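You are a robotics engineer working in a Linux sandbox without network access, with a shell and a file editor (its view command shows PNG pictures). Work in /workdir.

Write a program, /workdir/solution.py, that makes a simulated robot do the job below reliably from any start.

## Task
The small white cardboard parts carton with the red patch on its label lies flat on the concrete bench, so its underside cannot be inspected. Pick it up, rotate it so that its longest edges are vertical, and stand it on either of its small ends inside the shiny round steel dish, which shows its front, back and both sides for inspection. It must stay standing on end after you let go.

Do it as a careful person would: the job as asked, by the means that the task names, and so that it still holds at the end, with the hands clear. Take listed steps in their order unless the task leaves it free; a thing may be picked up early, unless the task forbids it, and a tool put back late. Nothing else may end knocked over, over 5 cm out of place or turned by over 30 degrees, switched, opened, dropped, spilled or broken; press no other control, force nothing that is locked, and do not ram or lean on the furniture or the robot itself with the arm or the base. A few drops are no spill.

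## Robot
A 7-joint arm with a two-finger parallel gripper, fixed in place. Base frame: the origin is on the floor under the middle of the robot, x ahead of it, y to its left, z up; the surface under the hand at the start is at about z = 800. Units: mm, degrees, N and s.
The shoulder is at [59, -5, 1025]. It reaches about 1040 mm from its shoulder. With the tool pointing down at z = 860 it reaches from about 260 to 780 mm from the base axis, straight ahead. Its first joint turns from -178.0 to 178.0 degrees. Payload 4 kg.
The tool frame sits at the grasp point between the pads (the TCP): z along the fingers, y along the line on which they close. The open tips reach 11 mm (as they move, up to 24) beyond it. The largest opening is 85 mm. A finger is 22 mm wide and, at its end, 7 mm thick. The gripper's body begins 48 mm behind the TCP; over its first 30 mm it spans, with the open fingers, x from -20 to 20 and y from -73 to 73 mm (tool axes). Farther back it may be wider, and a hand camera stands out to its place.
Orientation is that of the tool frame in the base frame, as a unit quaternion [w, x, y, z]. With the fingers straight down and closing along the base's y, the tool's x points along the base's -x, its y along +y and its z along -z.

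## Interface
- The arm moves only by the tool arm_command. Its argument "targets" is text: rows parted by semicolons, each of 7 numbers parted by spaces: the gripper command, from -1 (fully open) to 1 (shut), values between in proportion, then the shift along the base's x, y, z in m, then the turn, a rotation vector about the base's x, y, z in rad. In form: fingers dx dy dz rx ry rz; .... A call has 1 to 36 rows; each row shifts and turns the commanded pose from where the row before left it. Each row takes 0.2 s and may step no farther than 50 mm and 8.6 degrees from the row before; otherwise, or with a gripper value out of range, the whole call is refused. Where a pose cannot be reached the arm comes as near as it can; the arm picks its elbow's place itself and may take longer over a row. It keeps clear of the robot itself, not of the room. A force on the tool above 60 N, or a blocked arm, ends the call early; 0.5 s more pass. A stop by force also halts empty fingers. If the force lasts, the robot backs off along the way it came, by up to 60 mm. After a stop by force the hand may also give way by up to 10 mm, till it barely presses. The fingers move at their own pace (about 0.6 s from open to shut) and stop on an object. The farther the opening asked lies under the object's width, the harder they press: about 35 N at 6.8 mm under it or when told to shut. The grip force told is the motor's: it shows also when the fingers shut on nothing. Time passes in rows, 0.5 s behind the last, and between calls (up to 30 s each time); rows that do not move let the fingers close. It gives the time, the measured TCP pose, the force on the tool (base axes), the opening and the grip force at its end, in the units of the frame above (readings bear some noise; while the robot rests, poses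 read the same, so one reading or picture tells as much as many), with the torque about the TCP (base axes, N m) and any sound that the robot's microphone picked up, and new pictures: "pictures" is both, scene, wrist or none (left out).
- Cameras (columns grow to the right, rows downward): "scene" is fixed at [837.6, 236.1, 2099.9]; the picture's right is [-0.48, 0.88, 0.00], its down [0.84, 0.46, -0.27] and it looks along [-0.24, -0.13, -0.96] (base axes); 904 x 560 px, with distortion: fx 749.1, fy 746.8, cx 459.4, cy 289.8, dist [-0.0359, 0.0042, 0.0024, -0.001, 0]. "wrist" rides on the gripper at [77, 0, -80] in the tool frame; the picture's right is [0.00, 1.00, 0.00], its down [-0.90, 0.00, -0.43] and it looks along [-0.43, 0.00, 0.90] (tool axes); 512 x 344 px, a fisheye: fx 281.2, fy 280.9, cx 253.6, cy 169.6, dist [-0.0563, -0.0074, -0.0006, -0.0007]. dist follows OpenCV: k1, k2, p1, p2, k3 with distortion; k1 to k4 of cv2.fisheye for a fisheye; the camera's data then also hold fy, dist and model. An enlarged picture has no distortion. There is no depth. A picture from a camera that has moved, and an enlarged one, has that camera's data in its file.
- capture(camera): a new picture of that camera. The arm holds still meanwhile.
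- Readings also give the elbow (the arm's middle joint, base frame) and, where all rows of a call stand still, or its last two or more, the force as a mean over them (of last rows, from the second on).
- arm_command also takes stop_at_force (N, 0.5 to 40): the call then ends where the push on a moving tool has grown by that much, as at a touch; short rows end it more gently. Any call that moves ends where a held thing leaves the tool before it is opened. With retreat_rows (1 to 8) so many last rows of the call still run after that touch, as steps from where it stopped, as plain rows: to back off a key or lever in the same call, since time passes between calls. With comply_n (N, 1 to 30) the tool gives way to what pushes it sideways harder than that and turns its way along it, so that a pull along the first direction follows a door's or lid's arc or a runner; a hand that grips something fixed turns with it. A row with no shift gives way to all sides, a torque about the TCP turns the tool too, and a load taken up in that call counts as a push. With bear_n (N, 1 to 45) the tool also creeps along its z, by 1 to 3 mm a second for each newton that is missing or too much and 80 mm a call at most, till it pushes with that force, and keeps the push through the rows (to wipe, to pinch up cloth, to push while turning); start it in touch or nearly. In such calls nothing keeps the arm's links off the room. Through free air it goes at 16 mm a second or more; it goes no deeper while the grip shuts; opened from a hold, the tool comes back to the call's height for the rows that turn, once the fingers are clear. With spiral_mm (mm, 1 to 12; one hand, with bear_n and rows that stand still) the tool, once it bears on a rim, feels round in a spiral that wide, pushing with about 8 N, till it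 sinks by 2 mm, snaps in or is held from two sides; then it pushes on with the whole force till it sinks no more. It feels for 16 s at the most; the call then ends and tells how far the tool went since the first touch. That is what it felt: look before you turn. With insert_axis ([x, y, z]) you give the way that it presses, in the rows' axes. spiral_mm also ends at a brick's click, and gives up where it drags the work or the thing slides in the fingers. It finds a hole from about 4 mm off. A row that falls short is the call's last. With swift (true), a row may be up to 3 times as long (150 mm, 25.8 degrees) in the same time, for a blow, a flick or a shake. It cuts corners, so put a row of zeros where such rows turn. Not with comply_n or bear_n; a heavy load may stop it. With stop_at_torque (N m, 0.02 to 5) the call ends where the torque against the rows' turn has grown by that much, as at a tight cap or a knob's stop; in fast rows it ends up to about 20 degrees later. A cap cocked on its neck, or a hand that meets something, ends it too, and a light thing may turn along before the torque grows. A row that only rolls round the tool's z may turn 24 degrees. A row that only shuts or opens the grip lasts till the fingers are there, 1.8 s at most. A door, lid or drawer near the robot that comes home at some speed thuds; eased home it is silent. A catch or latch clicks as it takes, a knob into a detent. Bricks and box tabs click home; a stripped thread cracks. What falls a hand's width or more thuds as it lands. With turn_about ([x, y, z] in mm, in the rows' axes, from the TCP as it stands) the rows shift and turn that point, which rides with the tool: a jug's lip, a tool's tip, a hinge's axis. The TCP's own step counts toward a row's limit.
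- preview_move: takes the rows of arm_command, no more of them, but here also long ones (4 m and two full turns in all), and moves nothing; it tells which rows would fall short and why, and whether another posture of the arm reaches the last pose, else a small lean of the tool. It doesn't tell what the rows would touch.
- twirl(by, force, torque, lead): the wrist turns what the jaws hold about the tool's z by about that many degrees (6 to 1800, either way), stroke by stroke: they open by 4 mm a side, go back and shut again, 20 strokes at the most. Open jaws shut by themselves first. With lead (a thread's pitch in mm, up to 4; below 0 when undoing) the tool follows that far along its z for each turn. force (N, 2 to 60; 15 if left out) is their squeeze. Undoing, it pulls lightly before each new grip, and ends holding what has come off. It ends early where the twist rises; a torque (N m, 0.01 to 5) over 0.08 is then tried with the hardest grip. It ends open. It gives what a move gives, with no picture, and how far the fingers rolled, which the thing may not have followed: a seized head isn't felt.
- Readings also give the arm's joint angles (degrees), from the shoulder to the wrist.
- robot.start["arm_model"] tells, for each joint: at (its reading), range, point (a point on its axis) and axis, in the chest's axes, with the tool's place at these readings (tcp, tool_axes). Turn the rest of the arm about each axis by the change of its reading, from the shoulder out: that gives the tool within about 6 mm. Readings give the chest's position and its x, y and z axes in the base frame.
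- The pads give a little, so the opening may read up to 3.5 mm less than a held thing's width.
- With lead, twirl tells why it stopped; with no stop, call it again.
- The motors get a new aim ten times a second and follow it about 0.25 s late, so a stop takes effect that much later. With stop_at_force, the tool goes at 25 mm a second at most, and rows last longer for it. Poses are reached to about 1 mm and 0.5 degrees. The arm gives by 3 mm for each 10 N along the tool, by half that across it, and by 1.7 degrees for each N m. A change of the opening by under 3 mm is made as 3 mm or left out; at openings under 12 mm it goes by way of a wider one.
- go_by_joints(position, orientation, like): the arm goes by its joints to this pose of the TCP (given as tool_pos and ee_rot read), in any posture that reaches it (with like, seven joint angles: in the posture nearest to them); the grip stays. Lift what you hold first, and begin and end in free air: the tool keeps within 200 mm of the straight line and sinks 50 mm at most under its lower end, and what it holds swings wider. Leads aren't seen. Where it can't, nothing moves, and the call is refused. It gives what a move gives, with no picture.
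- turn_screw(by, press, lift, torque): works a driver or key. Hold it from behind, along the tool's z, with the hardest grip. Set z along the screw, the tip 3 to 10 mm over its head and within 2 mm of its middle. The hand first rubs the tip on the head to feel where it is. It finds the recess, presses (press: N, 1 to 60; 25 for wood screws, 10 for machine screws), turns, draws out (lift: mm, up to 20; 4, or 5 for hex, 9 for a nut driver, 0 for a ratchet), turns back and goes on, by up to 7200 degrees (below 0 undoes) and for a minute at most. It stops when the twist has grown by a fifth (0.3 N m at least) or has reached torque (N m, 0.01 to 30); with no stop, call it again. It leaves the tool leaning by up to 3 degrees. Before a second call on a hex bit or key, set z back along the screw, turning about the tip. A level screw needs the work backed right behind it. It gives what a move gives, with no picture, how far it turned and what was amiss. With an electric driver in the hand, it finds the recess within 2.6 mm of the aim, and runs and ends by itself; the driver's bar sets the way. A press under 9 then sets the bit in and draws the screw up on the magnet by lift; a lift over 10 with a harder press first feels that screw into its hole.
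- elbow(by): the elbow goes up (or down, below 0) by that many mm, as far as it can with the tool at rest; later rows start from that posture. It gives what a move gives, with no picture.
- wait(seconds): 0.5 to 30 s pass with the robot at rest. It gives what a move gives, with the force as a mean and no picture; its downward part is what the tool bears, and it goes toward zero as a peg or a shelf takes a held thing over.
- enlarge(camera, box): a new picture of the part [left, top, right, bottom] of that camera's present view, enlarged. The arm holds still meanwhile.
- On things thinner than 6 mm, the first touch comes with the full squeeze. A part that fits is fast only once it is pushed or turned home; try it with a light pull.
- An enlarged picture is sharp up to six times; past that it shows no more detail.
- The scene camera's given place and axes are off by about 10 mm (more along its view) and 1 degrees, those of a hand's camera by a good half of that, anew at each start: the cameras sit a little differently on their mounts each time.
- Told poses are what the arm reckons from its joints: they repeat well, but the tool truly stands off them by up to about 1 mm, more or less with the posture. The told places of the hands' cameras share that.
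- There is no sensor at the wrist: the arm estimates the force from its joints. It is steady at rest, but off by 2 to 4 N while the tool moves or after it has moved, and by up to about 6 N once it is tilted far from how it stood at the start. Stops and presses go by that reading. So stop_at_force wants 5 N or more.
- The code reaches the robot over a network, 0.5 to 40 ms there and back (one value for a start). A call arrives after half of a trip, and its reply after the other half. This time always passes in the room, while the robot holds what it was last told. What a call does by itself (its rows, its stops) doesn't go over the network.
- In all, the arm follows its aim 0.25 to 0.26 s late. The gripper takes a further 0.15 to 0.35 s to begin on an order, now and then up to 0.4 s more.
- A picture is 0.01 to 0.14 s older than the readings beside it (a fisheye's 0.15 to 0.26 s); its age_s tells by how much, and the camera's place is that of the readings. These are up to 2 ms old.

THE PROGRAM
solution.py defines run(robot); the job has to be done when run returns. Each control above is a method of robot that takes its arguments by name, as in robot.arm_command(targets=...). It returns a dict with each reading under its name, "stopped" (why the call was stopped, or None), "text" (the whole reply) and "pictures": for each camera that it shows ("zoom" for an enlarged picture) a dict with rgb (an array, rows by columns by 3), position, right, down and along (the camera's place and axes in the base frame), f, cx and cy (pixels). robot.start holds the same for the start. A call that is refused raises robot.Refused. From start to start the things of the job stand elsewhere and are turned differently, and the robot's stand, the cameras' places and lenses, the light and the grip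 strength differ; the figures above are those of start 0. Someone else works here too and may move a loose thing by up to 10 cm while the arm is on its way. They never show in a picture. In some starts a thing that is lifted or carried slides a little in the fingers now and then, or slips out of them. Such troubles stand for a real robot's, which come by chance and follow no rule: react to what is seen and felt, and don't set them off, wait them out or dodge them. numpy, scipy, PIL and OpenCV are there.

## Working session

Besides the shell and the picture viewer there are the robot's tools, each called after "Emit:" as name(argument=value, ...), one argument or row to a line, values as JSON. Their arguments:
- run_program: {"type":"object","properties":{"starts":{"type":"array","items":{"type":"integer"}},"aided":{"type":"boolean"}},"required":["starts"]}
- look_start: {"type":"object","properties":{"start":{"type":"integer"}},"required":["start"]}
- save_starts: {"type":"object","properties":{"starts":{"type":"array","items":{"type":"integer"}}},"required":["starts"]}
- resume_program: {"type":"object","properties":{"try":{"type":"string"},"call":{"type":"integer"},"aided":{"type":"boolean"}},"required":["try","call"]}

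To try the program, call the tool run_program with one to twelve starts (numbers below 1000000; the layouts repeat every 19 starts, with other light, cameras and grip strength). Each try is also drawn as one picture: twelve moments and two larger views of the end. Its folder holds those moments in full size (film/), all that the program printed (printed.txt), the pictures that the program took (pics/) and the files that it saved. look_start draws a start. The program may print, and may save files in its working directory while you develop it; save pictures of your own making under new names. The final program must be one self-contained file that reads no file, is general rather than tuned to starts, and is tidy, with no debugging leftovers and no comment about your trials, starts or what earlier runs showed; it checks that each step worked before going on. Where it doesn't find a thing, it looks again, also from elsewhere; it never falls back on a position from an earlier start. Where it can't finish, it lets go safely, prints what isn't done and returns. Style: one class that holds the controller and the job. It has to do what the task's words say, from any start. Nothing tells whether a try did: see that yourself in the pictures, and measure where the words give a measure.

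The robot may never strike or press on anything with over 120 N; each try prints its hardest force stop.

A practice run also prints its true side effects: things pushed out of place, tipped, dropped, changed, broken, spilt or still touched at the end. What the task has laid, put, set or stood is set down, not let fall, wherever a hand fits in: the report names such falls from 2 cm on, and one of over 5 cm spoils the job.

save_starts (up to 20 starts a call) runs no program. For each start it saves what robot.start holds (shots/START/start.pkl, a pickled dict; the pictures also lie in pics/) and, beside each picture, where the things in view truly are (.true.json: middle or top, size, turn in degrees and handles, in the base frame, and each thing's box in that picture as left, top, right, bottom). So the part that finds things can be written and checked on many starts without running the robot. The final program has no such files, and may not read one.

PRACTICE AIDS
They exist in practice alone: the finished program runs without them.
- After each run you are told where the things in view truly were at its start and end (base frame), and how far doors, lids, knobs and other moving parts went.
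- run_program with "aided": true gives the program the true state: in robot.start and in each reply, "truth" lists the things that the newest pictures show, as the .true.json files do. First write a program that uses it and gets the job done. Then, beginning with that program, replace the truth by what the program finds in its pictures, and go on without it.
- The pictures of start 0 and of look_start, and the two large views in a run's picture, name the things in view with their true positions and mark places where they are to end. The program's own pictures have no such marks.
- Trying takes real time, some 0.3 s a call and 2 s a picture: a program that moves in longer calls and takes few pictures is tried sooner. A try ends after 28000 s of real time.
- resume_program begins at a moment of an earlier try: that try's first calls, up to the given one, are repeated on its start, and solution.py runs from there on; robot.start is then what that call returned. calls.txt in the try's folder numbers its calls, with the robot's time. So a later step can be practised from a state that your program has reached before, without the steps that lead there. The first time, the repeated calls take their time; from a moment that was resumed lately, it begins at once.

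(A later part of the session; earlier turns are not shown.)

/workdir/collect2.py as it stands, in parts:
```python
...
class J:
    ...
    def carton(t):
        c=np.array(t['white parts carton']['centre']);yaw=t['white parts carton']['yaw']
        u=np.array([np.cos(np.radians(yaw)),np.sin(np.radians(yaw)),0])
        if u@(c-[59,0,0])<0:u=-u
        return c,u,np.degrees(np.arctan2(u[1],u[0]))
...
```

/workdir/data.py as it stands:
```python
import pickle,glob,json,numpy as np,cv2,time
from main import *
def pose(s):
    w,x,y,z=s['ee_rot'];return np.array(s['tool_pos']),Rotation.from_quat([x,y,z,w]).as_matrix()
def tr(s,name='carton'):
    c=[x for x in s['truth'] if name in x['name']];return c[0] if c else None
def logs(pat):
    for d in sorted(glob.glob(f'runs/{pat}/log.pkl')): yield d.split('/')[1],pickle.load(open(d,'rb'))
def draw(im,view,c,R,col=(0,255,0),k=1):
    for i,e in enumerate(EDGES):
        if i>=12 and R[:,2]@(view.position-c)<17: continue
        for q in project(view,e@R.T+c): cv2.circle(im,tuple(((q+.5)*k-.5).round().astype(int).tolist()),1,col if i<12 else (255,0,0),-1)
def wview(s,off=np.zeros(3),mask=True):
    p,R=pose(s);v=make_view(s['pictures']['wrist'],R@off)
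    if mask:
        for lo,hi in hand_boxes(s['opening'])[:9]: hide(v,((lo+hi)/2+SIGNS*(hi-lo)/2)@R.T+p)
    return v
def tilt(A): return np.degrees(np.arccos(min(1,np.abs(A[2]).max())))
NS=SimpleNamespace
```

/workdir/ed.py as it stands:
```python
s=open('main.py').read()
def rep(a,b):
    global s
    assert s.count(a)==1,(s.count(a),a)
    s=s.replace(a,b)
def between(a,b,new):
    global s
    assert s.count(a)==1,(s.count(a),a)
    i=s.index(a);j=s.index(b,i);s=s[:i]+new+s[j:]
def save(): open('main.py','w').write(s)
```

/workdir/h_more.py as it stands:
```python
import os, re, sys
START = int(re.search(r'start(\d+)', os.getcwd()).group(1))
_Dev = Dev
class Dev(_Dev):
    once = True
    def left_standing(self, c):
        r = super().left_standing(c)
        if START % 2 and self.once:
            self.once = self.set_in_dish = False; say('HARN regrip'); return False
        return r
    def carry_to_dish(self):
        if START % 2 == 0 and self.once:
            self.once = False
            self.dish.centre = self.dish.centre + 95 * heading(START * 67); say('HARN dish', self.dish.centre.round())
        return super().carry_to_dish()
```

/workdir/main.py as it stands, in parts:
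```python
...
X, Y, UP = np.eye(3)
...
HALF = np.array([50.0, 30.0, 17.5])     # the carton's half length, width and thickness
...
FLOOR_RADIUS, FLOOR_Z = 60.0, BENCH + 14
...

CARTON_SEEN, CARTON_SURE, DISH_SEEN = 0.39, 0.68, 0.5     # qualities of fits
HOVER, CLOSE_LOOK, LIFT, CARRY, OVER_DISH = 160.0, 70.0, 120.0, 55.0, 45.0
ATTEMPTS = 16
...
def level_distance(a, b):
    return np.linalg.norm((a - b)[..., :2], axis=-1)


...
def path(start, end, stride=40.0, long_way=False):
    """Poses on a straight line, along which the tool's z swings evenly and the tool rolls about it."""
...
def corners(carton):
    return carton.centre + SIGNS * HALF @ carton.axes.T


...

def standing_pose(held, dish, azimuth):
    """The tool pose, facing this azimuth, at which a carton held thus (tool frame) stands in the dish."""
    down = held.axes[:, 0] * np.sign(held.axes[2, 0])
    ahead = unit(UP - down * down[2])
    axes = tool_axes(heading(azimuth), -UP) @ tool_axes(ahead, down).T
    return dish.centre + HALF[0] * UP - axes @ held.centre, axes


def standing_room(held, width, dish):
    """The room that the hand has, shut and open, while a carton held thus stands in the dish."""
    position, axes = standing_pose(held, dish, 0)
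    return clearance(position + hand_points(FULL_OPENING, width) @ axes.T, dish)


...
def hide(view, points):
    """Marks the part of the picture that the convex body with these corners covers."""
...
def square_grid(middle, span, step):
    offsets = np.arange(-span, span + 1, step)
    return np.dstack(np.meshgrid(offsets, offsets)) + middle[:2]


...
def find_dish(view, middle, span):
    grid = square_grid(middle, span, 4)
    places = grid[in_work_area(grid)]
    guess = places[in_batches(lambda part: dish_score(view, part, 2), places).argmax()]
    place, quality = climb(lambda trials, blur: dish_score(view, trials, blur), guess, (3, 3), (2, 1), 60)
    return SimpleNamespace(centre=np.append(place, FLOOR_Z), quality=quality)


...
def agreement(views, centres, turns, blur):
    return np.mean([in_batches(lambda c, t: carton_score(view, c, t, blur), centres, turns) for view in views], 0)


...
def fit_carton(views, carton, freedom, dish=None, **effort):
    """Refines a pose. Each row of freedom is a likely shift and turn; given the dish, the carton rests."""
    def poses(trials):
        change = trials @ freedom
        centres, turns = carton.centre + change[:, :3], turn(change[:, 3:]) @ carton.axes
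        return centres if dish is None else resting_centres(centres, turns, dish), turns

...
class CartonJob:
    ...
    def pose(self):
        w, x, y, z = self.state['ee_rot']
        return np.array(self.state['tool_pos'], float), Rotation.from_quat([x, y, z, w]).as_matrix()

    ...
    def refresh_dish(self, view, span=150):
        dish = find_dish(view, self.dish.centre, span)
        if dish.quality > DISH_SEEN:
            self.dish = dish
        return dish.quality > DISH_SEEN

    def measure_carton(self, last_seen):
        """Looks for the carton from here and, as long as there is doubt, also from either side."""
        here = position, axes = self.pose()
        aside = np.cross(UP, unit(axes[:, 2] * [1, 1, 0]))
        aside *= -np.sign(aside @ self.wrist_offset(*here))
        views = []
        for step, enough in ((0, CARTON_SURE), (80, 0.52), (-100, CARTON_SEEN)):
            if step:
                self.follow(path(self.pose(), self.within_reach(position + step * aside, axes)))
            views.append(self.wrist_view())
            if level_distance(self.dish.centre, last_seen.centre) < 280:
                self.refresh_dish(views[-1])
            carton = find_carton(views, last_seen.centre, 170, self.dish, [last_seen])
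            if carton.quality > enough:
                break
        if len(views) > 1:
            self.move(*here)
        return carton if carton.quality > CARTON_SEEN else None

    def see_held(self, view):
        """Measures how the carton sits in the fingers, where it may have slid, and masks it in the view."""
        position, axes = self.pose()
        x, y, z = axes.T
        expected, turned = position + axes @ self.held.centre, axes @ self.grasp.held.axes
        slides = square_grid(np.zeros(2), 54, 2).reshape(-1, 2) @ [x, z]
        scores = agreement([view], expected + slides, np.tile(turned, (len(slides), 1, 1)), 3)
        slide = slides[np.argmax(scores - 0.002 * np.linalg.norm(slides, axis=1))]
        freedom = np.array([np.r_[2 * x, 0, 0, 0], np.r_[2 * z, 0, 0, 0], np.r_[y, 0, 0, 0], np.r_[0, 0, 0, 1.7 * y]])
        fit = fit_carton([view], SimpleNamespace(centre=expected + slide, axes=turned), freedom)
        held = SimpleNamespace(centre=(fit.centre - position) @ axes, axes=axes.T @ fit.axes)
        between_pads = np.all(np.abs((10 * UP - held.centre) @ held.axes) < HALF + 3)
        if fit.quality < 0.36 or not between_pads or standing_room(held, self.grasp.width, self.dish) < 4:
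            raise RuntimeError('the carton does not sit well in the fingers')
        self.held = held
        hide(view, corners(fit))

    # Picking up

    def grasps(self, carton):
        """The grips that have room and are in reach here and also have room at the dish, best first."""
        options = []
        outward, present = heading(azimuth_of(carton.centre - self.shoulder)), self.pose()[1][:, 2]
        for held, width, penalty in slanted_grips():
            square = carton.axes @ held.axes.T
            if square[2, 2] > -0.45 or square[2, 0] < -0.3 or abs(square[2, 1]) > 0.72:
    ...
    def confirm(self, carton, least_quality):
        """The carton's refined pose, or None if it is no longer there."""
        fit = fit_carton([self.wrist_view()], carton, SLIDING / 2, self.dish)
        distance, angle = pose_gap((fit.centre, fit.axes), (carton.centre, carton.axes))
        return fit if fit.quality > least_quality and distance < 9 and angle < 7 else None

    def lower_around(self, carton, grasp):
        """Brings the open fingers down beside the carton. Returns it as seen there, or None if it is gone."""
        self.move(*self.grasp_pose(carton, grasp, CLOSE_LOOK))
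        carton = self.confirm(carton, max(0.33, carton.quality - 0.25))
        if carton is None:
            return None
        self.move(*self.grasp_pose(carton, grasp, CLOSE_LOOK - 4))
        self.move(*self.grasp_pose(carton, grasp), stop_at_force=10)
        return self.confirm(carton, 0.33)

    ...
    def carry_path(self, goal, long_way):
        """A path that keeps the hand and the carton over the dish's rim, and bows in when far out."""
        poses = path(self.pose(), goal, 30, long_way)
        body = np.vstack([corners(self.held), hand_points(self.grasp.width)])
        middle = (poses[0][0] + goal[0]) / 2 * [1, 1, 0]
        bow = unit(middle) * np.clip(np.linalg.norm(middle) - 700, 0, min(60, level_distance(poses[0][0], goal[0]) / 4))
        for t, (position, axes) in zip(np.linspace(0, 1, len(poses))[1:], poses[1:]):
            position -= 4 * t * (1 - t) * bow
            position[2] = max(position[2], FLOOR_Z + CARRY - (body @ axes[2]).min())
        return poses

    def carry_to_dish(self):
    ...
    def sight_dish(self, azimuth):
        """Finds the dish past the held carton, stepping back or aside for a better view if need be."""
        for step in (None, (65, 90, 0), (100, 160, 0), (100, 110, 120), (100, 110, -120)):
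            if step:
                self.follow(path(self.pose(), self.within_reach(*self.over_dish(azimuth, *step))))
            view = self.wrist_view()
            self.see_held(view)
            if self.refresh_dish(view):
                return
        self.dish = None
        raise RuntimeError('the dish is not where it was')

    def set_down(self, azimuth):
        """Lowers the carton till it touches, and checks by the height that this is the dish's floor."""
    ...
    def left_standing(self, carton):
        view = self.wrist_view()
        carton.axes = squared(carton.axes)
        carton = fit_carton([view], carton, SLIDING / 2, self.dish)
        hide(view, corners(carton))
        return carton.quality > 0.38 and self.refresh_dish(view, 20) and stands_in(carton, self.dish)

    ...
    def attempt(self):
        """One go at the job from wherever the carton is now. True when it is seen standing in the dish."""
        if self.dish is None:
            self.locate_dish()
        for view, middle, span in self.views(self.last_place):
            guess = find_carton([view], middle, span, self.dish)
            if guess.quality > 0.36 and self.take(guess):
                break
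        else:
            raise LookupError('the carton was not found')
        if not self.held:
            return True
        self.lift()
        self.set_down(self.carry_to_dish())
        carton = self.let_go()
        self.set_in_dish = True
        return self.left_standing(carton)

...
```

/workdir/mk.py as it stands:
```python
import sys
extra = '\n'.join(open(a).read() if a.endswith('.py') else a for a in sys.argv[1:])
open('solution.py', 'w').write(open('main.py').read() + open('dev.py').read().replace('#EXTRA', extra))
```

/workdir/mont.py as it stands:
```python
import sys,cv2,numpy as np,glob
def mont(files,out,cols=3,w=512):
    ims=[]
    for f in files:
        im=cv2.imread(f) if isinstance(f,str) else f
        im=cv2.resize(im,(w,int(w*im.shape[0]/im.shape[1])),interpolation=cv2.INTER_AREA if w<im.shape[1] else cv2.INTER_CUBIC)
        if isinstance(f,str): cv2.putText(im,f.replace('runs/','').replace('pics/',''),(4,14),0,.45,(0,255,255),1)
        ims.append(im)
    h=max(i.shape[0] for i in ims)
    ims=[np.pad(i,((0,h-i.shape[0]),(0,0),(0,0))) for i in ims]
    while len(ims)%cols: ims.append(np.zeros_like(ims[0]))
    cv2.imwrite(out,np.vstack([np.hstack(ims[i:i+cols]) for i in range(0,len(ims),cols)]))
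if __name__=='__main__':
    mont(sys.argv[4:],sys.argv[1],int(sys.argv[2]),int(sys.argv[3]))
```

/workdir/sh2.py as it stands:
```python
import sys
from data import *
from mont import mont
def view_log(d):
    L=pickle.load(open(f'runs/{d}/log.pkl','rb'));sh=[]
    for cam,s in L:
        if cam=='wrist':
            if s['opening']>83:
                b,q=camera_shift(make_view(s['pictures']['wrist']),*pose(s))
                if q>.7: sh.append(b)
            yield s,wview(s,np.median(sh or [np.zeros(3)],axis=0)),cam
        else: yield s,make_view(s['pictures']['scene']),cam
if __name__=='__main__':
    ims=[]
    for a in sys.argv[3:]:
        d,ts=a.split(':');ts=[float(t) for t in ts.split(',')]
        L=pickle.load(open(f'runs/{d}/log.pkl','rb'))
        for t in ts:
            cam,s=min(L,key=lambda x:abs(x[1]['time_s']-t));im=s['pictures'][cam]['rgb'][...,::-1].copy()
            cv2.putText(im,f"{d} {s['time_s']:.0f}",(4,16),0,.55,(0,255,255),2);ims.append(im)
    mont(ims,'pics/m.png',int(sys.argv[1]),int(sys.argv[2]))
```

Emit:
run_program(
  starts=[360,361,362,363,364,365,366,367,368,369],
  aided=true,
)

```text
start 360: the program ran to its end; ended at 56 s after 29 calls; force stops 0; side effects: none; picture: runs/018_start360/film.png
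truly, at the start (base frame, mm): white parts carton middle [623.0, 139.0, 817.0], turned -52.0 degrees; parts dish top [859.0, -33.0, 814.0], turned 102.0 degrees
truly, at the end (base frame, mm): white parts carton middle [856.0, -33.0, 864.0], turned 98.0 degrees; parts dish top [859.0, -33.0, 814.0], turned 102.0 degrees; steel parts dish middle [859.0, -33.0, 821.0], turned 102.0 degrees; petrol bottle middle [932.0, 229.0, 843.0], turned 149.0 degrees; scouring pad middle [1120.0, -120.0, 805.0]; paint brush middle [1080.0, -260.0, 808.0], turned 5.0 degrees
Done: the carton stands on end in the dish.

start 361: the program ran to its end; ended at 134 s after 86 calls; force stops 0; side effects: none; picture: runs/018_start361/film.png
truly, at the start (base frame, mm): white parts carton middle [751.0, 336.0, 817.0], turned 81.0 degrees; parts dish top [601.0, -84.0, 814.0], turned 51.0 degrees
truly, at the end (base frame, mm): white parts carton middle [603.0, -83.0, 864.0], turned 78.0 degrees; parts dish top [601.0, -84.0, 814.0], turned 51.0 degrees; steel parts dish middle [601.0, -84.0, 821.0], turned 51.0 degrees
Done: the carton stands on end in the dish.

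start 362: the program ran to its end; ended at 50 s after 29 calls; force stops 0; side effects: none; picture: runs/018_start362/film.png
truly, at the start (base frame, mm): white parts carton middle [670.0, 196.0, 817.0], turned -179.0 degrees; parts dish top [740.0, -39.0, 814.0], turned 116.0 degrees; steel parts dish middle [740.0, -39.0, 821.0], turned 116.0 degrees
truly, at the end (base frame, mm): white parts carton middle [739.0, -36.0, 864.0], turned -39.0 degrees; parts dish top [740.0, -39.0, 814.0], turned 116.0 degrees; steel parts dish middle [740.0, -39.0, 821.0], turned 116.0 degrees; petrol bottle middle [882.0, 279.0, 843.0], turned 149.0 degrees; paint brush middle [1030.0, -210.0, 808.0], turned 5.0 degrees; scouring pad middle [1070.0, -70.0, 805.0]
Done: the carton stands on end in the dish.

start 363: the program ran to its end; ended at 206 s after 129 calls; force stops 0; side effects: none; picture: runs/018_start363/film.png
truly, at the start (base frame, mm): white parts carton middle [688.0, 74.0, 817.0], turned -121.0 degrees; parts dish top [702.0, -127.0, 814.0], turned -128.0 degrees; steel parts dish middle [702.0, -127.0, 821.0], turned -128.0 degrees
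truly, at the end (base frame, mm): white parts carton middle [708.0, -122.0, 864.0], turned 60.0 degrees; parts dish top [702.0, -127.0, 814.0], turned -128.0 degrees; steel parts dish middle [702.0, -127.0, 821.0], turned -128.0 degrees
Setback: the carton is not in the fingers.
Setback: the carton is not in the fingers.
Setback: the carton does not sit well in the fingers.
Done: the carton stands on end in the dish.

start 364: the program ran to its end; ended at 48 s after 26 calls; force stops 0; side effects: none; picture: runs/018_start364/film.png
truly, at the start (base frame, mm): white parts carton middle [660.0, 2.0, 817.0], turned 58.0 degrees; parts dish top [548.0, -335.0, 814.0], turned 8.0 degrees; steel parts dish middle [548.0, -335.0, 821.0], turned 8.0 degrees
truly, at the end (base frame, mm): white parts carton middle [545.0, -332.0, 864.0], turned 7.0 degrees; parts dish top [548.0, -335.0, 814.0], turned 8.0 degrees; steel parts dish middle [548.0, -335.0, 821.0], turned 8.0 degrees; paint brush middle [390.0, -530.0, 808.0], turned -85.0 degrees; scouring pad middle [530.0, -570.0, 805.0]; petrol bottle middle [879.0, -382.0, 843.0], turned 59.0 degrees; engine degreaser bottle trigger middle [384.0, -737.0, 1025.0], turned to -0.0 degrees (shut 0.0, open 20.0); wire brush middle [650.0, -650.0, 820.0], turned -98.0 degrees
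truly, parts that move: engine degreaser bottle trigger turns from 0 (shut) to 20 (open) degrees: -0 at the start, -0 to -0 on the way, -0 at the end
Done: the carton stands on end in the dish.

start 365: the program ran to its end; ended at 180 s after 114 calls; force stops 0; side effects: none; picture: runs/018_start365/film.png
truly, at the start (base frame, mm): white parts carton middle [759.0, 219.0, 817.0], turned 60.0 degrees; parts dish top [893.0, -50.0, 814.0], turned -90.0 degrees; steel parts dish middle [893.0, -50.0, 821.0], turned -90.0 degrees
truly, at the end (base frame, mm): white parts carton middle [902.0, -47.0, 864.0], turned -120.0 degrees; parts dish top [893.0, -50.0, 814.0], turned -90.0 degrees; steel parts dish middle [893.0, -50.0, 821.0], turned -90.0 degrees; petrol bottle middle [982.0, 229.0, 843.0], turned 149.0 degrees; scouring pad middle [1170.0, -120.0, 805.0]; paint brush middle [1130.0, -260.0, 808.0], turned 5.0 degrees
Setback: the carton is not in the fingers.
Setback: the carton does not sit well in the fingers.
Done: the carton stands on end in the dish.

start 366: the program ran to its end; ended at 47 s after 26 calls; force stops 0; side effects: none; picture: runs/018_start366/film.png
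truly, at the start (base frame, mm): white parts carton middle [680.0, 48.0, 817.0], turned 169.0 degrees; parts dish top [695.0, -325.0, 814.0], turned 125.0 degrees
truly, at the end (base frame, mm): white parts carton middle [693.0, -324.0, 864.0], turned -45.0 degrees; parts dish top [695.0, -325.0, 814.0], turned 125.0 degrees; steel parts dish middle [695.0, -325.0, 821.0], turned 125.0 degrees
Done: the carton stands on end in the dish.

start 367: the program ran to its end; ended at 509 s after 301 calls; force stops 0; side effects: none; picture: runs/018_start367/film.png
truly, at the start (base frame, mm): white parts carton middle [545.0, 170.0, 817.0], turned -42.0 degrees; parts dish top [702.0, -170.0, 814.0], turned 85.0 degrees; steel parts dish middle [702.0, -170.0, 821.0], turned 85.0 degrees
truly, at the end (base frame, mm): white parts carton middle [705.0, -166.0, 864.0], turned 126.0 degrees; parts dish top [702.0, -170.0, 814.0], turned 85.0 degrees; steel parts dish middle [702.0, -170.0, 821.0], turned 85.0 degrees
Setback: the carton is not in the fingers.
Setback: the carton does not sit well in the fingers.
Setback: the carton does not sit well in the fingers.
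Setback: the carton does not sit well in the fingers.
Setback: the carton does not sit well in the fingers.
Setback: the carton does not sit well in the fingers.
Setback: the carton does not sit well in the fingers.
Setback: the carton does not sit well in the fingers.
Done: the carton stands on end in the dish.

start 368: the program ran to its end; ended at 109 s after 81 calls; force stops 0; side effects: none; picture: runs/018_start368/film.png
truly, at the start (base frame, mm): white parts carton middle [573.0, 312.0, 817.0], turned 26.0 degrees; parts dish top [626.0, -32.0, 814.0], turned -78.0 degrees; steel parts dish middle [626.0, -32.0, 821.0], turned -78.0 degrees
truly, at the end (base frame, mm): white parts carton middle [627.0, -34.0, 864.0], turned -64.0 degrees; parts dish top [626.0, -32.0, 814.0], turned -78.0 degrees; steel parts dish middle [626.0, -32.0, 821.0], turned -78.0 degrees
Setback: the carton is not in the fingers.
Setback: the carton is not in the fingers.
Setback: the carton is not in the fingers.
Done: the carton stands on end in the dish.

start 369: the program ran to its end; ended at 555 s after 345 calls; force stops 0; side effects: none; picture: runs/018_start369/film.png
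truly, at the start (base frame, mm): white parts carton middle [689.0, 80.0, 817.0], turned -176.0 degrees; parts dish top [748.0, -262.0, 814.0], turned 84.0 degrees
truly, at the end (base frame, mm): white parts carton middle [757.0, -261.0, 864.0], turned -42.0 degrees; parts dish top [748.0, -262.0, 814.0], turned 85.0 degrees; steel parts dish middle [748.0, -262.0, 821.0], turned 85.0 degrees
Setback: the carton is not in the fingers.
Setback: the carton does not sit well in the fingers.
Setback: the carton does not sit well in the fingers.
Setback: the carton does not sit well in the fingers.
Setback: the carton does not sit well in the fingers.
Setback: the carton does not sit well in the fingers.
Setback: the carton does not sit well in the fingers.
Setback: the carton does not sit well in the fingers.
Setback: the carton does not sit well in the fingers.
Setback: the carton does not sit well in the fingers.
Setback: the carton does not sit well in the fingers.
Done: the carton stands on end in the dish.
```

```bash
cd /workdir && for s in 363 365 367 369 361; do echo == $s; sed -n '/HARN/,$p' runs/018_start$s/dev.txt | grep -E "grip|see_held|SETB|let go|dish [WS].*q0.[0-4]" | cut -c1-84 | head -11; done
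```

```text
== 363
83 HARN regrip
120 grip 60.0 26.6 cost 7 el 28 az 12 skew 0 [-11.  50.  23. 114.  50. -61. -28.]
122 see_held [698, -127, 918] q0.54 tilt1 up0 err[0, 0, -1] moved 0.7 0.4
124 see_held [669, -133, 919] q0.57 tilt0 up0 err[0, 1, 0] moved 0.2 0.3
124 dish W [ 800. -153.] q0.37 [ 98. -26.]
126 see_held [615, -146, 929] q0.52 tilt0 up0 err[0, 1, -1] moved 0.2 0.3
126 dish W [ 841. -134.] q0.30 [139.  -7.]
128 see_held [548, -165, 964] q0.51 tilt0 up0 err[0, 1, 0] moved 0.1 0.3
130 see_held [710, -126, 908] q0.51 tilt2 up0 err[0, 0, 0] moved 1.2 2.2
130 dish W [ 842. -135.] q0.28 [140.  -8.]
132 see_held [592, -156, 900] q0.50 tilt3 up0 err[-31, -7, -30] moved 0.7 0.6
== 365
69 HARN regrip
80 dish W [892. -49.] q0.48 [-1.  1.]
102 grip 59.8 25.6 cost 7 el 28 az 24 skew 0 [ -2.  64.  28.  71.  65. -51. -63.]
104 see_held [895, -53, 919] q0.59 tilt0 up0 err[1, -1, 0] moved 0.5 0.1
106 see_held [859, -59, 919] q0.61 tilt0 up0 err[0, -1, 0] moved 0.4 0.1
106 dish W [990. -65.] q0.34 [ 97. -15.]
108 see_held [809, -79, 929] q0.63 tilt0 up0 err[0, -1, 0] moved 0.3 0.0
108 dish W [978. -68.] q0.31 [ 85. -18.]
110 see_held [744, -106, 964] q0.56 tilt0 up0 err[1, -1, 0] moved 0.3 0.0
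110 dish W [892. -43.] q0.40 [-1.  7.]
112 see_held [745, 24, 963] q0.60 tilt0 up0 err[1, -1, 0] moved 0.3 0.1
== 367
72 HARN regrip
108 grip 60.1 37.3 cost 7 el 28 az 12 skew 0 [-18.  50.  21. 109.  56. -60. -31.]
111 see_held [679, -176, 906] q0.39 tilt0 up0 err[-23, -4, 39] moved 0.5 0.2
111 SETBACK the carton does not sit well in the fingers
113 let go; foot z 871.2 [-3.7, 0.5, 0.5]
144 grip 60.1 37.4 cost 7 el 28 az 13 skew 0 [-17.  51.  20. 107.  56. -58. -33.]
146 see_held [716, -169, 919] q0.42 tilt1 up0 err[1, -1, 0] moved 0.6 0.4
148 see_held [667, -174, 918] q0.53 tilt0 up0 err[1, -1, -1] moved 0.7 0.1
148 dish W [ 799. -160.] q0.31 [97. 10.]
150 see_held [578, -191, 914] q0.47 tilt1 up0 err[-33, -7, -14] moved 2.7 0.8
150 SETBACK the carton does not sit well in the fingers
== 369
60 HARN regrip
96 grip 60.5 32.8 cost 7 el 28 az 5 skew 0 [-25.  54.  16.  96.  59. -50. -39.]
97 see_held [745, -264, 918] q0.51 tilt1 up0 err[0, 0, 0] moved 0.8 0.7
99 see_held [716, -262, 920] q0.47 tilt0 up0 err[1, 0, 1] moved 0.6 0.5
99 dish W [ 794. -404.] q0.32 [  46. -142.]
101 see_held [660, -267, 929] q0.43 tilt0 up0 err[0, 0, 0] moved 0.5 0.4
101 dish W [ 708. -406.] q0.36 [ -40. -144.]
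102 see_held [591, -273, 963] q0.48 tilt0 up0 err[1, 0, -1] moved 0.4 0.7
105 see_held [756, -260, 909] q0.48 tilt0 up0 err[1, 0, 0] moved 0.2 0.9
105 dish W [ 827. -404.] q0.37 [  79. -142.]
107 see_held [632, -272, 903] q0.48 tilt1 up0 err[-35, -4, -24] moved 0.7 0.0
== 361
58 HARN regrip
97 grip 60.0 27.2 cost 10 el 28 az 27 skew 0 [-16.  48.  28. 124.  68. -76. -20.]
99 see_held [600, -86, 918] q0.49 tilt0 up0 err[1, 0, 0] moved 0.7 0.5
100 see_held [571, -103, 919] q0.59 tilt0 up0 err[1, -1, 0] moved 0.6 0.4
100 dish W [719. -42.] q0.30 [118.  42.]
102 see_held [523, -130, 930] q0.55 tilt1 up0 err[0, -1, 0] moved 0.6 0.3
102 dish W [525.  16.] q0.29 [-76. 100.]
104 see_held [462, -163, 964] q0.49 tilt0 up0 err[0, 0, 1] moved 0.7 0.3
104 dish W [606. -84.] q0.34 [ 5. -0.]
106 see_held [532, -112, 964] q0.58 tilt0 up0 err[1, 0, 0] moved 0.7 0.4
106 dish W [730. -32.] q0.26 [129.  52.]
```

```bash
cd /workdir && python sh2.py 3 512 018_start367:111,148,150 018_start369:102,105,107
```

```text
(no output)
```

View /workdir/pics/m.png

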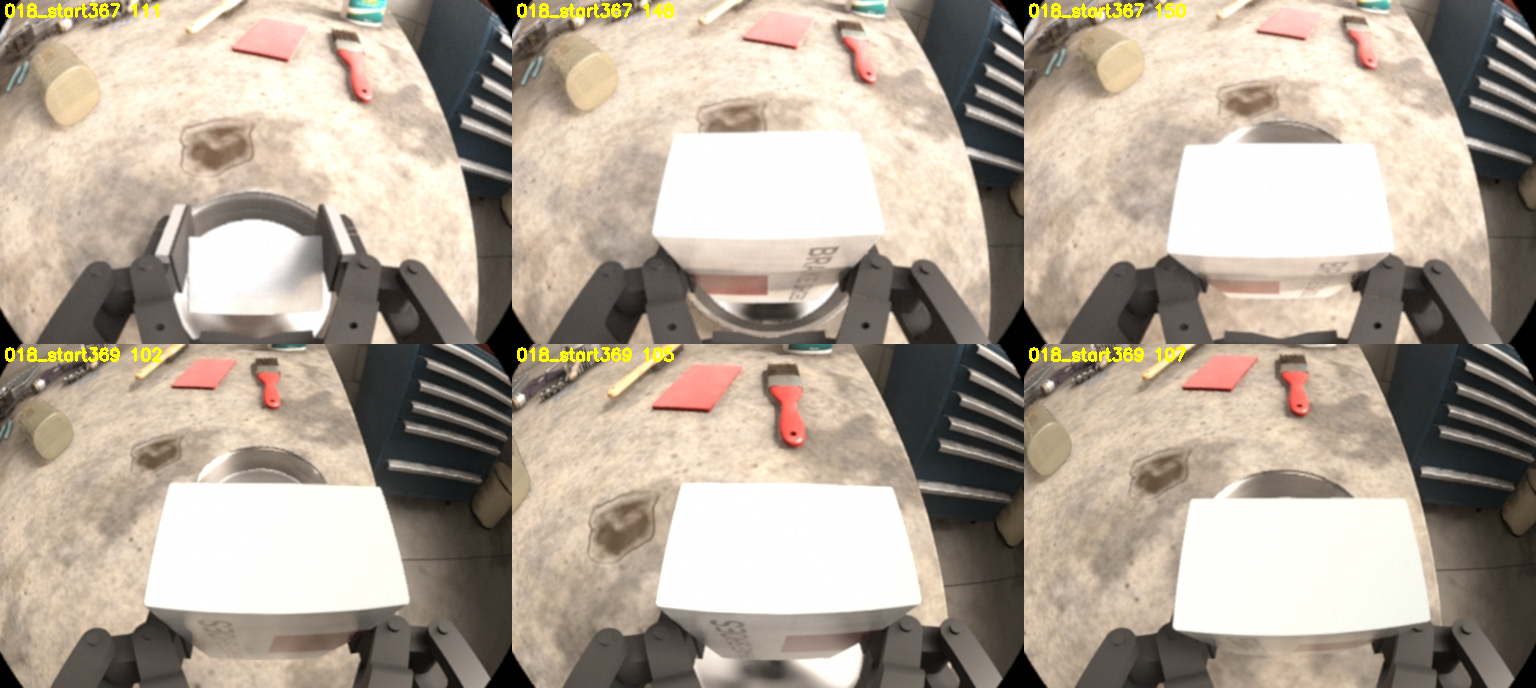

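```bash
cd /workdir && python - <<'EOF'
from ed import *
between('    def see_held(self, view):','    # Picking up','''    def see_held(self, view):
        """Measures how the carton sits in the fingers, where it may have slid, and masks it in the view."""
        position, axes = self.pose()
        x, y, z = axes.T
        centres = self.held.centre + square_grid(np.zeros(2), 54, 2).reshape(-1, 2) @ [X, UP]
        centres = centres[in_fingers(centres, self.grasp.held.axes)]
        turned = axes @ self.grasp.held.axes
        scores = agreement([view], position + centres @ axes.T, np.tile(turned, (len(centres), 1, 1)), 3)
        centre = centres[np.argmax(scores - 0.002 * np.linalg.norm(centres - self.held.centre, axis=1))]
        freedom = np.array([np.r_[2 * x, 0, 0, 0], np.r_[2 * z, 0, 0, 0], np.r_[y, 0, 0, 0], np.r_[0, 0, 0, 1.7 * y]])
        fit = fit_carton([view], SimpleNamespace(centre=position + axes @ centre, axes=turned), freedom)
        held = SimpleNamespace(centre=(fit.centre - position) @ axes, axes=axes.T @ fit.axes)
        if fit.quality < 0.35 or standing_room(held, self.grasp.width, self.dish) < 4:
            raise RuntimeError('the carton does not sit well in the fingers')
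        self.held = held
        hide(view, corners(fit))

''')
rep('''def standing_pose(held, dish, azimuth):''','''def in_fingers(centres, axes):
    """Whether cartons with these centres (tool frame) lie between the pads and clear of the palm."""
    between_pads = np.all(np.abs((10 * UP - centres) @ axes) < HALF + 3, axis=1)
    return between_pads & (centres[:, 2] - np.abs(axes[2]) @ HALF > -46)


def standing_pose(held, dish, azimuth):''')
rep('(None, (65, 90, 0), (100, 160, 0), (100, 110, 120), (100, 110, -120))','(None, (65, 90, 0), (100, 90, 140), (100, 90, -140), (100, 170, 0))')
save()
EOF
python mk.py h_more.py; python -c "import main"
```

```text
(no output)
```

Emit:
run_program(
  starts=[363,365,367,369,371],
  aided=true,
)

```text
start 363: the program ran to its end; ended at 196 s after 130 calls; force stops 0; side effects: none; picture: runs/019_start363/film.png
truly, at the start (base frame, mm): white parts carton middle [688.0, 74.0, 817.0], turned -121.0 degrees; parts dish top [702.0, -127.0, 814.0], turned -128.0 degrees; steel parts dish middle [702.0, -127.0, 821.0], turned -128.0 degrees
truly, at the end (base frame, mm): white parts carton middle [698.0, -129.0, 864.0], turned 44.0 degrees; steel parts dish middle [702.0, -127.0, 821.0], turned -128.0 degrees
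Setback: the carton is not in the fingers.
Setback: the carton is not in the fingers.
Setback: the carton is not in the fingers.
Setback: row 1 steps farther than a row can; nothing moved.
Done: the carton stands on end in the dish.

start 365: the program ran to its end; ended at 135 s after 76 calls; force stops 0; side effects: none; picture: runs/019_start365/film.png
truly, at the start (base frame, mm): white parts carton middle [759.0, 219.0, 817.0], turned 60.0 degrees; parts dish top [893.0, -50.0, 814.0], turned -90.0 degrees; steel parts dish middle [893.0, -50.0, 821.0], turned -90.0 degrees
truly, at the end (base frame, mm): white parts carton middle [898.0, -51.0, 864.0], turned -105.0 degrees; parts dish top [893.0, -50.0, 814.0], turned -90.0 degrees; steel parts dish middle [893.0, -50.0, 821.0], turned -90.0 degrees; petrol bottle middle [982.0, 229.0, 843.0], turned 149.0 degrees; scouring pad middle [1170.0, -120.0, 805.0]; paint brush middle [1130.0, -260.0, 808.0], turned 5.0 degrees
Setback: the carton is not in the fingers.
Done: the carton stands on end in the dish.

start 367: the program ran to its end; ended at 130 s after 81 calls; force stops 0; side effects: none; picture: runs/019_start367/film.png
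truly, at the start (base frame, mm): white parts carton middle [545.0, 170.0, 817.0], turned -42.0 degrees; parts dish top [702.0, -170.0, 814.0], turned 85.0 degrees; steel parts dish middle [702.0, -170.0, 821.0], turned 85.0 degrees
truly, at the end (base frame, mm): white parts carton middle [705.0, -170.0, 864.0], turned 119.0 degrees; parts dish top [702.0, -170.0, 814.0], turned 85.0 degrees; steel parts dish middle [702.0, -170.0, 821.0], turned 85.0 degrees
Done: the carton stands on end in the dish.

start 369: the program ran to its end; ended at 109 s after 62 calls; force stops 0; side effects: none; picture: runs/019_start369/film.png
truly, at the start (base frame, mm): white parts carton middle [689.0, 80.0, 817.0], turned -176.0 degrees; parts dish top [748.0, -262.0, 814.0], turned 84.0 degrees
truly, at the end (base frame, mm): white parts carton middle [756.0, -264.0, 864.0], turned -38.0 degrees; parts dish top [748.0, -262.0, 814.0], turned 85.0 degrees; steel parts dish middle [748.0, -262.0, 821.0], turned 85.0 degrees
Done: the carton stands on end in the dish.

start 371: the program ran to its end; ended at 856 s after 550 calls; force stops 0; side effects: none; picture: runs/019_start371/film.png
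truly, at the start (base frame, mm): white parts carton middle [662.0, 51.0, 817.0], turned 151.0 degrees; parts dish top [662.0, -313.0, 814.0], turned 20.0 degrees; steel parts dish middle [662.0, -313.0, 821.0], turned 20.0 degrees
truly, at the end (base frame, mm): white parts carton middle [663.0, -310.0, 864.0], turned -162.0 degrees; parts dish top [662.0, -313.0, 814.0], turned 20.0 degrees; steel parts dish middle [662.0, -313.0, 821.0], turned 20.0 degrees
Setback: the dish is not where it was.
Setback: the dish is not where it was.
Setback: the dish is not where it was.
Setback: the dish is not where it was.
Setback: the dish is not where it was.
Setback: the dish is not where it was.
Setback: the dish is not where it was.
Setback: the dish is not where it was.
Setback: the dish is not where it was.
Setback: the dish is not where it was.
Setback: the dish is not where it was.
Setback: the dish is not where it was.
Done: the carton stands on end in the dish.
```

```bash
cd /workdir && for s in 363 365 367 369 371; do echo == $s; sed -n '/HARN/,$p' runs/019_start$s/dev.txt | sed -n '/ grip /,$p' | grep -E "see_held|SETB|let go|dish [WS]" | sed -E 's/\[[-0-9, .]+\] q/q/; s/tilt. up0//; s/moved.*//' | head -22 | tr '\n' '|'; echo; done
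```

```text
== 363
137 see_held q0.49  err[1, 1, -1] |137 SETBACK row 1 steps farther than a row can; nothing |140 let go; foot z 813.2 [0.2, -2.6, 1.0]|149 dish W q0.60 [-0.  2.]|152 dish W q0.56 [-1.  2.]|171 see_held q0.55  err[0, 1, -1] |173 see_held q0.56  err[0, 1, -1] |173 dish W q0.35 [ 97. -25.]|175 see_held q0.52  err[1, 1, -1] |175 dish W q0.29 [140.  -8.]|177 see_held q0.55  err[0, 0, 0] |177 dish W q0.31 [-3. -3.]|180 see_held q0.48  err[1, 0, 0] |180 dish W q0.74 [3. 4.]|182 see_held q0.50  err[0, 1, 0] |182 dish W q0.30 [103. -24.]|185 see_held q0.48  err[5, 2, -2] |185 dish W q0.63 [5. 2.]|190 let go; foot z 816.4 [-1.3, -3.2, -0.6]|194 dish W q0.68 [-1. -1.]|
== 365
81 see_held q0.60  err[0, -1, 1] |82 see_held q0.64  err[1, -1, 0] |82 dish W q0.32 [ 92. -17.]|84 see_held q0.60  err[1, -1, 0] |84 dish W q0.30 [3. 3.]|86 SETBACK the carton is not in the fingers|103 dish W q0.76 [4. 4.]|115 see_held q0.63 tilt1 up1 err[2, -2, -1] |121 see_held q0.44  err[-8, -5, 7] |121 dish W q0.70 [ 0. -6.]|123 see_held q0.43  err[-6, -5, 5] |123 dish W q0.67 [-1. -5.]|128 let go; foot z 819.1 [-2.6, -1.8, -0.4]|132 dish W q0.60 [ 0. -6.]|
== 367
105 see_held q0.48  err[1, -1, 0] |107 see_held q0.52  err[1, 0, 0] |107 dish W q0.33 [97.  9.]|109 see_held q0.55  err[1, -1, 0] |109 dish W q0.32 [ -25. -136.]|111 see_held q0.52  err[1, -1, 0] |111 dish W q0.52 [ 4. -1.]|113 see_held q0.44  err[1, -1, 0] |113 dish W q0.31 [  33. -132.]|115 see_held q0.55  err[2, -1, 0] |115 dish W q0.33 [  22. -135.]|117 see_held q0.55  err[2, -1, 0] |117 dish W q0.53 [ 5. -2.]|123 let go; foot z 813.3 [-3.0, -0.4, -0.5]|127 dish W q0.69 [-1.  0.]|
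== 369
81 see_held q0.52  err[1, 0, 0] |82 see_held q0.52  err[0, 0, 1] |82 dish W q0.34 [  43. -145.]|84 see_held q0.38  err[1, -1, 3] |84 dish W q0.38 [ -28. -138.]|86 see_held q0.41  err[0, 0, -1] |86 dish W q0.80 [ 6. -3.]|90 see_held q0.50  err[0, 1, 0] |90 dish W q0.34 [  79. -141.]|92 see_held q0.39  err[2, -1, 2] |92 dish W q0.37 [ -25. -143.]|96 see_held q0.42  err[0, -1, 0] |96 dish W q0.76 [ 6. -2.]|102 let go; foot z 816.4 [0.4, -2.9, 3.7]|106 dish W q0.73 [-1.  2.]|
== 371
71 see_held q0.52  err[0, -1, -1] |73 see_held q0.55  err[0, 0, 0] |73 dish W q0.31 [110.  84.]|75 see_held q0.52  err[0, 0, -1] |75 dish W q0.37 [ 98. 104.]|77 see_held q0.51  err[0, 0, 0] |77 dish W q0.38 [ 15. -35.]|81 see_held q0.58  err[0, 0, -1] |81 dish W q0.50 [-0.  3.]|84 see_held q0.52  err[1, 0, -1] |84 dish W q0.33 [48.  4.]|84 SETBACK the dish is not where it was|100 let go; foot z 813.5 [-0.2, -0.5, -0.3]|106 dish S q0.84 False|110 dish W q0.58 [-2.  0.]|113 dish W q0.59 [-3.  3.]|132 see_held q0.50  err[1, 0, 0] |134 see_held q0.54  err[0, 0, 0] |134 dish W q0.31 False|136 see_held q0.51  err[0, 0, 0] |136 dish W q0.35 False|138 see_held q0.48  err[1, 0, -1] |
```

```bash
cd /workdir && python - <<'EOF'
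from ed import *
rep('''            position[2] = max(position[2], FLOOR_Z + CARRY - (body @ axes[2]).min())
        return poses
''','''            position[2] = max(position[2], FLOOR_Z + CARRY - (body @ axes[2]).min())
        return poses[:1] + [pose for a, b in zip(poses, poses[1:]) for pose in path(a, b, 45)[1:]]
''')
rep('''            self.see_held(view)
            if self.refresh_dish(view):
                return
''','''            self.see_held(view)
            dish = find_dish(view, self.dish.centre, 150)
            unmoved = level_distance(dish.centre, self.dish.centre) < 10
            if dish.quality > (DISH_GLIMPSED if unmoved else DISH_SEEN):
                self.dish = dish
                return
''')
rep('''CARTON_SEEN, CARTON_SURE, DISH_SEEN = 0.39, 0.68, 0.5     # qualities of fits
''','''CARTON_GLIMPSED, CARTON_SEEN, CARTON_CLEAR, CARTON_SURE = 0.35, 0.39, 0.52, 0.68      # qualities of fits
DISH_GLIMPSED, DISH_SEEN = 0.36, 0.5
''')
rep('(80, 0.52)','(80, CARTON_CLEAR)')
rep('fit.quality < 0.35 or','fit.quality < CARTON_GLIMPSED or')
rep('max(0.33, carton.quality - 0.25)','max(CARTON_GLIMPSED, carton.quality - 0.25)')
rep('self.confirm(carton, 0.33)','self.confirm(carton, CARTON_GLIMPSED)')
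rep('guess.quality > 0.36 and','guess.quality > CARTON_GLIMPSED and')
rep('carton.quality > 0.38 and','carton.quality > CARTON_SEEN and')
rep('CARTON_SURE = 0.35,','CARTON_SURE = 0.34,')
save()
EOF
python mk.py; python -c "import main"; awk 'length>120' main.py; python -m pyflakes main.py 2>&1 | head
```

```text
python3.13: No module named pyflakes
```

Emit:
run_program(
  starts=[380,381,382,383,384,385,386,387,388,389,390,391],
  aided=true,
)

```text
start 380: the program ran to its end; ended at 39 s after 26 calls; force stops 0; side effects: none; picture: runs/020_start380/film.png
truly, at the start (base frame, mm): white parts carton middle [751.0, 336.0, 817.0], turned 81.0 degrees; parts dish top [601.0, -84.0, 814.0], turned 51.0 degrees
truly, at the end (base frame, mm): white parts carton middle [601.0, -86.0, 864.0], turned 76.0 degrees; parts dish top [601.0, -84.0, 814.0], turned 51.0 degrees; steel parts dish middle [601.0, -84.0, 821.0], turned 51.0 degrees
Done: the carton stands on end in the dish.

start 381: the program ran to its end; ended at 62 s after 41 calls; force stops 0; side effects: none; picture: runs/020_start381/film.png
truly, at the start (base frame, mm): white parts carton middle [670.0, 196.0, 817.0], turned -179.0 degrees; parts dish top [740.0, -39.0, 814.0], turned 116.0 degrees; steel parts dish middle [740.0, -39.0, 821.0], turned 116.0 degrees
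truly, at the end (base frame, mm): white parts carton middle [736.0, -41.0, 864.0], turned -63.0 degrees; parts dish top [740.0, -39.0, 814.0], turned 116.0 degrees; steel parts dish middle [740.0, -39.0, 821.0], turned 116.0 degrees; petrol bottle middle [882.0, 279.0, 843.0], turned 149.0 degrees; paint brush middle [1030.0, -210.0, 808.0], turned 5.0 degrees
Setback: the carton is not in the fingers.
Done: the carton stands on end in the dish.

start 382: the program ran to its end; ended at 42 s after 26 calls; force stops 0; side effects: none; picture: runs/020_start382/film.png
truly, at the start (base frame, mm): white parts carton middle [688.0, 74.0, 817.0], turned -121.0 degrees; parts dish top [702.0, -127.0, 814.0], turned -128.0 degrees
truly, at the end (base frame, mm): white parts carton middle [700.0, -126.0, 864.0], turned 83.0 degrees; parts dish top [702.0, -127.0, 814.0], turned -128.0 degrees; steel parts dish middle [702.0, -127.0, 821.0], turned -128.0 degrees
Done: the carton stands on end in the dish.

start 383: the program ran to its end; ended at 39 s after 26 calls; force stops 0; side effects: none; picture: runs/020_start383/film.png
truly, at the start (base frame, mm): white parts carton middle [660.0, 2.0, 817.0], turned 57.0 degrees; parts dish top [548.0, -335.0, 814.0], turned 8.0 degrees
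truly, at the end (base frame, mm): white parts carton middle [547.0, -337.0, 864.0], turned 32.0 degrees; parts dish top [548.0, -335.0, 814.0], turned 8.0 degrees; steel parts dish middle [548.0, -335.0, 821.0], turned 8.0 degrees; paint brush middle [390.0, -530.0, 808.0], turned -85.0 degrees; scouring pad middle [530.0, -570.0, 805.0]; petrol bottle middle [879.0, -382.0, 843.0], turned 59.0 degrees; wire brush middle [650.0, -650.0, 820.0], turned -98.0 degrees
Done: the carton stands on end in the dish.

start 384: the program ran to its end; ended at 98 s after 63 calls; force stops 0; side effects: none; picture: runs/020_start384/film.png
truly, at the start (base frame, mm): white parts carton middle [759.0, 219.0, 817.0], turned 60.0 degrees; parts dish top [893.0, -50.0, 814.0], turned -90.0 degrees
truly, at the end (base frame, mm): white parts carton middle [891.0, -52.0, 864.0], turned -57.0 degrees; parts dish top [893.0, -50.0, 814.0], turned -90.0 degrees; steel parts dish middle [893.0, -50.0, 821.0], turned -90.0 degrees; petrol bottle middle [982.0, 229.0, 843.0], turned 149.0 degrees; scouring pad middle [1170.0, -120.0, 805.0]; paint brush middle [1130.0, -260.0, 808.0], turned 5.0 degrees
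Setback: the carton is not in the fingers.
Setback: the carton is not in the fingers.
Done: the carton stands on end in the dish.

start 385: the program ran to its end; ended at 41 s after 25 calls; force stops 0; side effects: none; picture: runs/020_start385/film.png
truly, at the start (base frame, mm): white parts carton middle [680.0, 48.0, 817.0], turned 169.0 degrees; parts dish top [695.0, -325.0, 814.0], turned 125.0 degrees; steel parts dish middle [695.0, -325.0, 821.0], turned 125.0 degrees
truly, at the end (base frame, mm): white parts carton middle [693.0, -323.0, 864.0], turned -36.0 degrees; parts dish top [695.0, -325.0, 814.0], turned 125.0 degrees; steel parts dish middle [695.0, -325.0, 821.0], turned 125.0 degrees
Done: the carton stands on end in the dish.

start 386: the program ran to its end; ended at 47 s after 26 calls; force stops 0; side effects: none; picture: runs/020_start386/film.png
truly, at the start (base frame, mm): white parts carton middle [545.0, 170.0, 817.0], turned -42.0 degrees; parts dish top [702.0, -170.0, 814.0], turned 85.0 degrees
truly, at the end (base frame, mm): white parts carton middle [699.0, -171.0, 864.0], turned 84.0 degrees; parts dish top [702.0, -170.0, 814.0], turned 85.0 degrees; steel parts dish middle [702.0, -170.0, 821.0], turned 85.0 degrees
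Done: the carton stands on end in the dish.

start 387: the program ran to its end; ended at 88 s after 67 calls; force stops 0; side effects: none; picture: runs/020_start387/film.png
truly, at the start (base frame, mm): white parts carton middle [573.0, 312.0, 817.0], turned 26.0 degrees; parts dish top [626.0, -32.0, 814.0], turned -78.0 degrees
truly, at the end (base frame, mm): white parts carton middle [624.0, -32.0, 864.0], turned -51.0 degrees; parts dish top [626.0, -32.0, 814.0], turned -78.0 degrees; steel parts dish middle [626.0, -32.0, 821.0], turned -78.0 degrees
Setback: the carton is not in the fingers.
Setback: the carton is not in the fingers.
Done: the carton stands on end in the dish.

start 388: the program ran to its end; ended at 64 s after 43 calls; force stops 0; side effects: none; picture: runs/020_start388/film.png
truly, at the start (base frame, mm): white parts carton middle [689.0, 80.0, 817.0], turned -176.0 degrees; parts dish top [748.0, -262.0, 814.0], turned 84.0 degrees
truly, at the end (base frame, mm): white parts carton middle [747.0, -261.0, 864.0], turned -138.0 degrees; parts dish top [748.0, -262.0, 814.0], turned 84.0 degrees; steel parts dish middle [748.0, -262.0, 821.0], turned 84.0 degrees
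Setback: the carton is not in the fingers.
Done: the carton stands on end in the dish.

start 389: the program ran to its end; ended at 109 s after 69 calls; force stops 0; side effects: none; picture: runs/020_start389/film.png
truly, at the start (base frame, mm): white parts carton middle [660.0, 13.0, 817.0], turned 141.0 degrees; parts dish top [641.0, -272.0, 814.0], turned -93.0 degrees
truly, at the end (base frame, mm): white parts carton middle [639.0, -271.0, 864.0], turned 112.0 degrees; parts dish top [641.0, -272.0, 814.0], turned -93.0 degrees; steel parts dish middle [641.0, -272.0, 821.0], turned -93.0 degrees
Trying another grip: the arm fell 25 mm short (stopped in row 2: the force on the tool changed by as much as was asked; the commanded pose now lies on the row's line, as far along as the tool got).
Trying another grip: the fingers did not close flat on the carton.
Done: the carton stands on end in the dish.

start 390: the program ran to its end; ended at 40 s after 26 calls; force stops 0; side effects: none; picture: runs/020_start390/film.png
truly, at the start (base frame, mm): white parts carton middle [662.0, 51.0, 817.0], turned 151.0 degrees; parts dish top [662.0, -313.0, 814.0], turned 20.0 degrees; steel parts dish middle [662.0, -313.0, 821.0], turned 20.0 degrees
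truly, at the end (base frame, mm): white parts carton middle [661.0, -311.0, 864.0], turned -155.0 degrees; parts dish top [662.0, -313.0, 814.0], turned 20.0 degrees; steel parts dish middle [662.0, -313.0, 821.0], turned 20.0 degrees
Done: the carton stands on end in the dish.

start 391: the program ran to its end; ended at 104 s after 65 calls; force stops 0; side effects: none; picture: runs/020_start391/film.png
truly, at the start (base frame, mm): white parts carton middle [648.0, 232.0, 817.0], turned 94.0 degrees; parts dish top [585.0, -136.0, 814.0], turned 70.0 degrees; steel parts dish middle [585.0, -136.0, 821.0], turned 70.0 degrees
truly, at the end (base frame, mm): white parts carton middle [581.0, -139.0, 864.0], turned 74.0 degrees; parts dish top [585.0, -136.0, 814.0], turned 70.0 degrees; steel parts dish middle [585.0, -136.0, 821.0], turned 70.0 degrees
Setback: the carton is not in the fingers.
Setback: the carton is not in the fingers.
Done: the carton stands on end in the dish.
```

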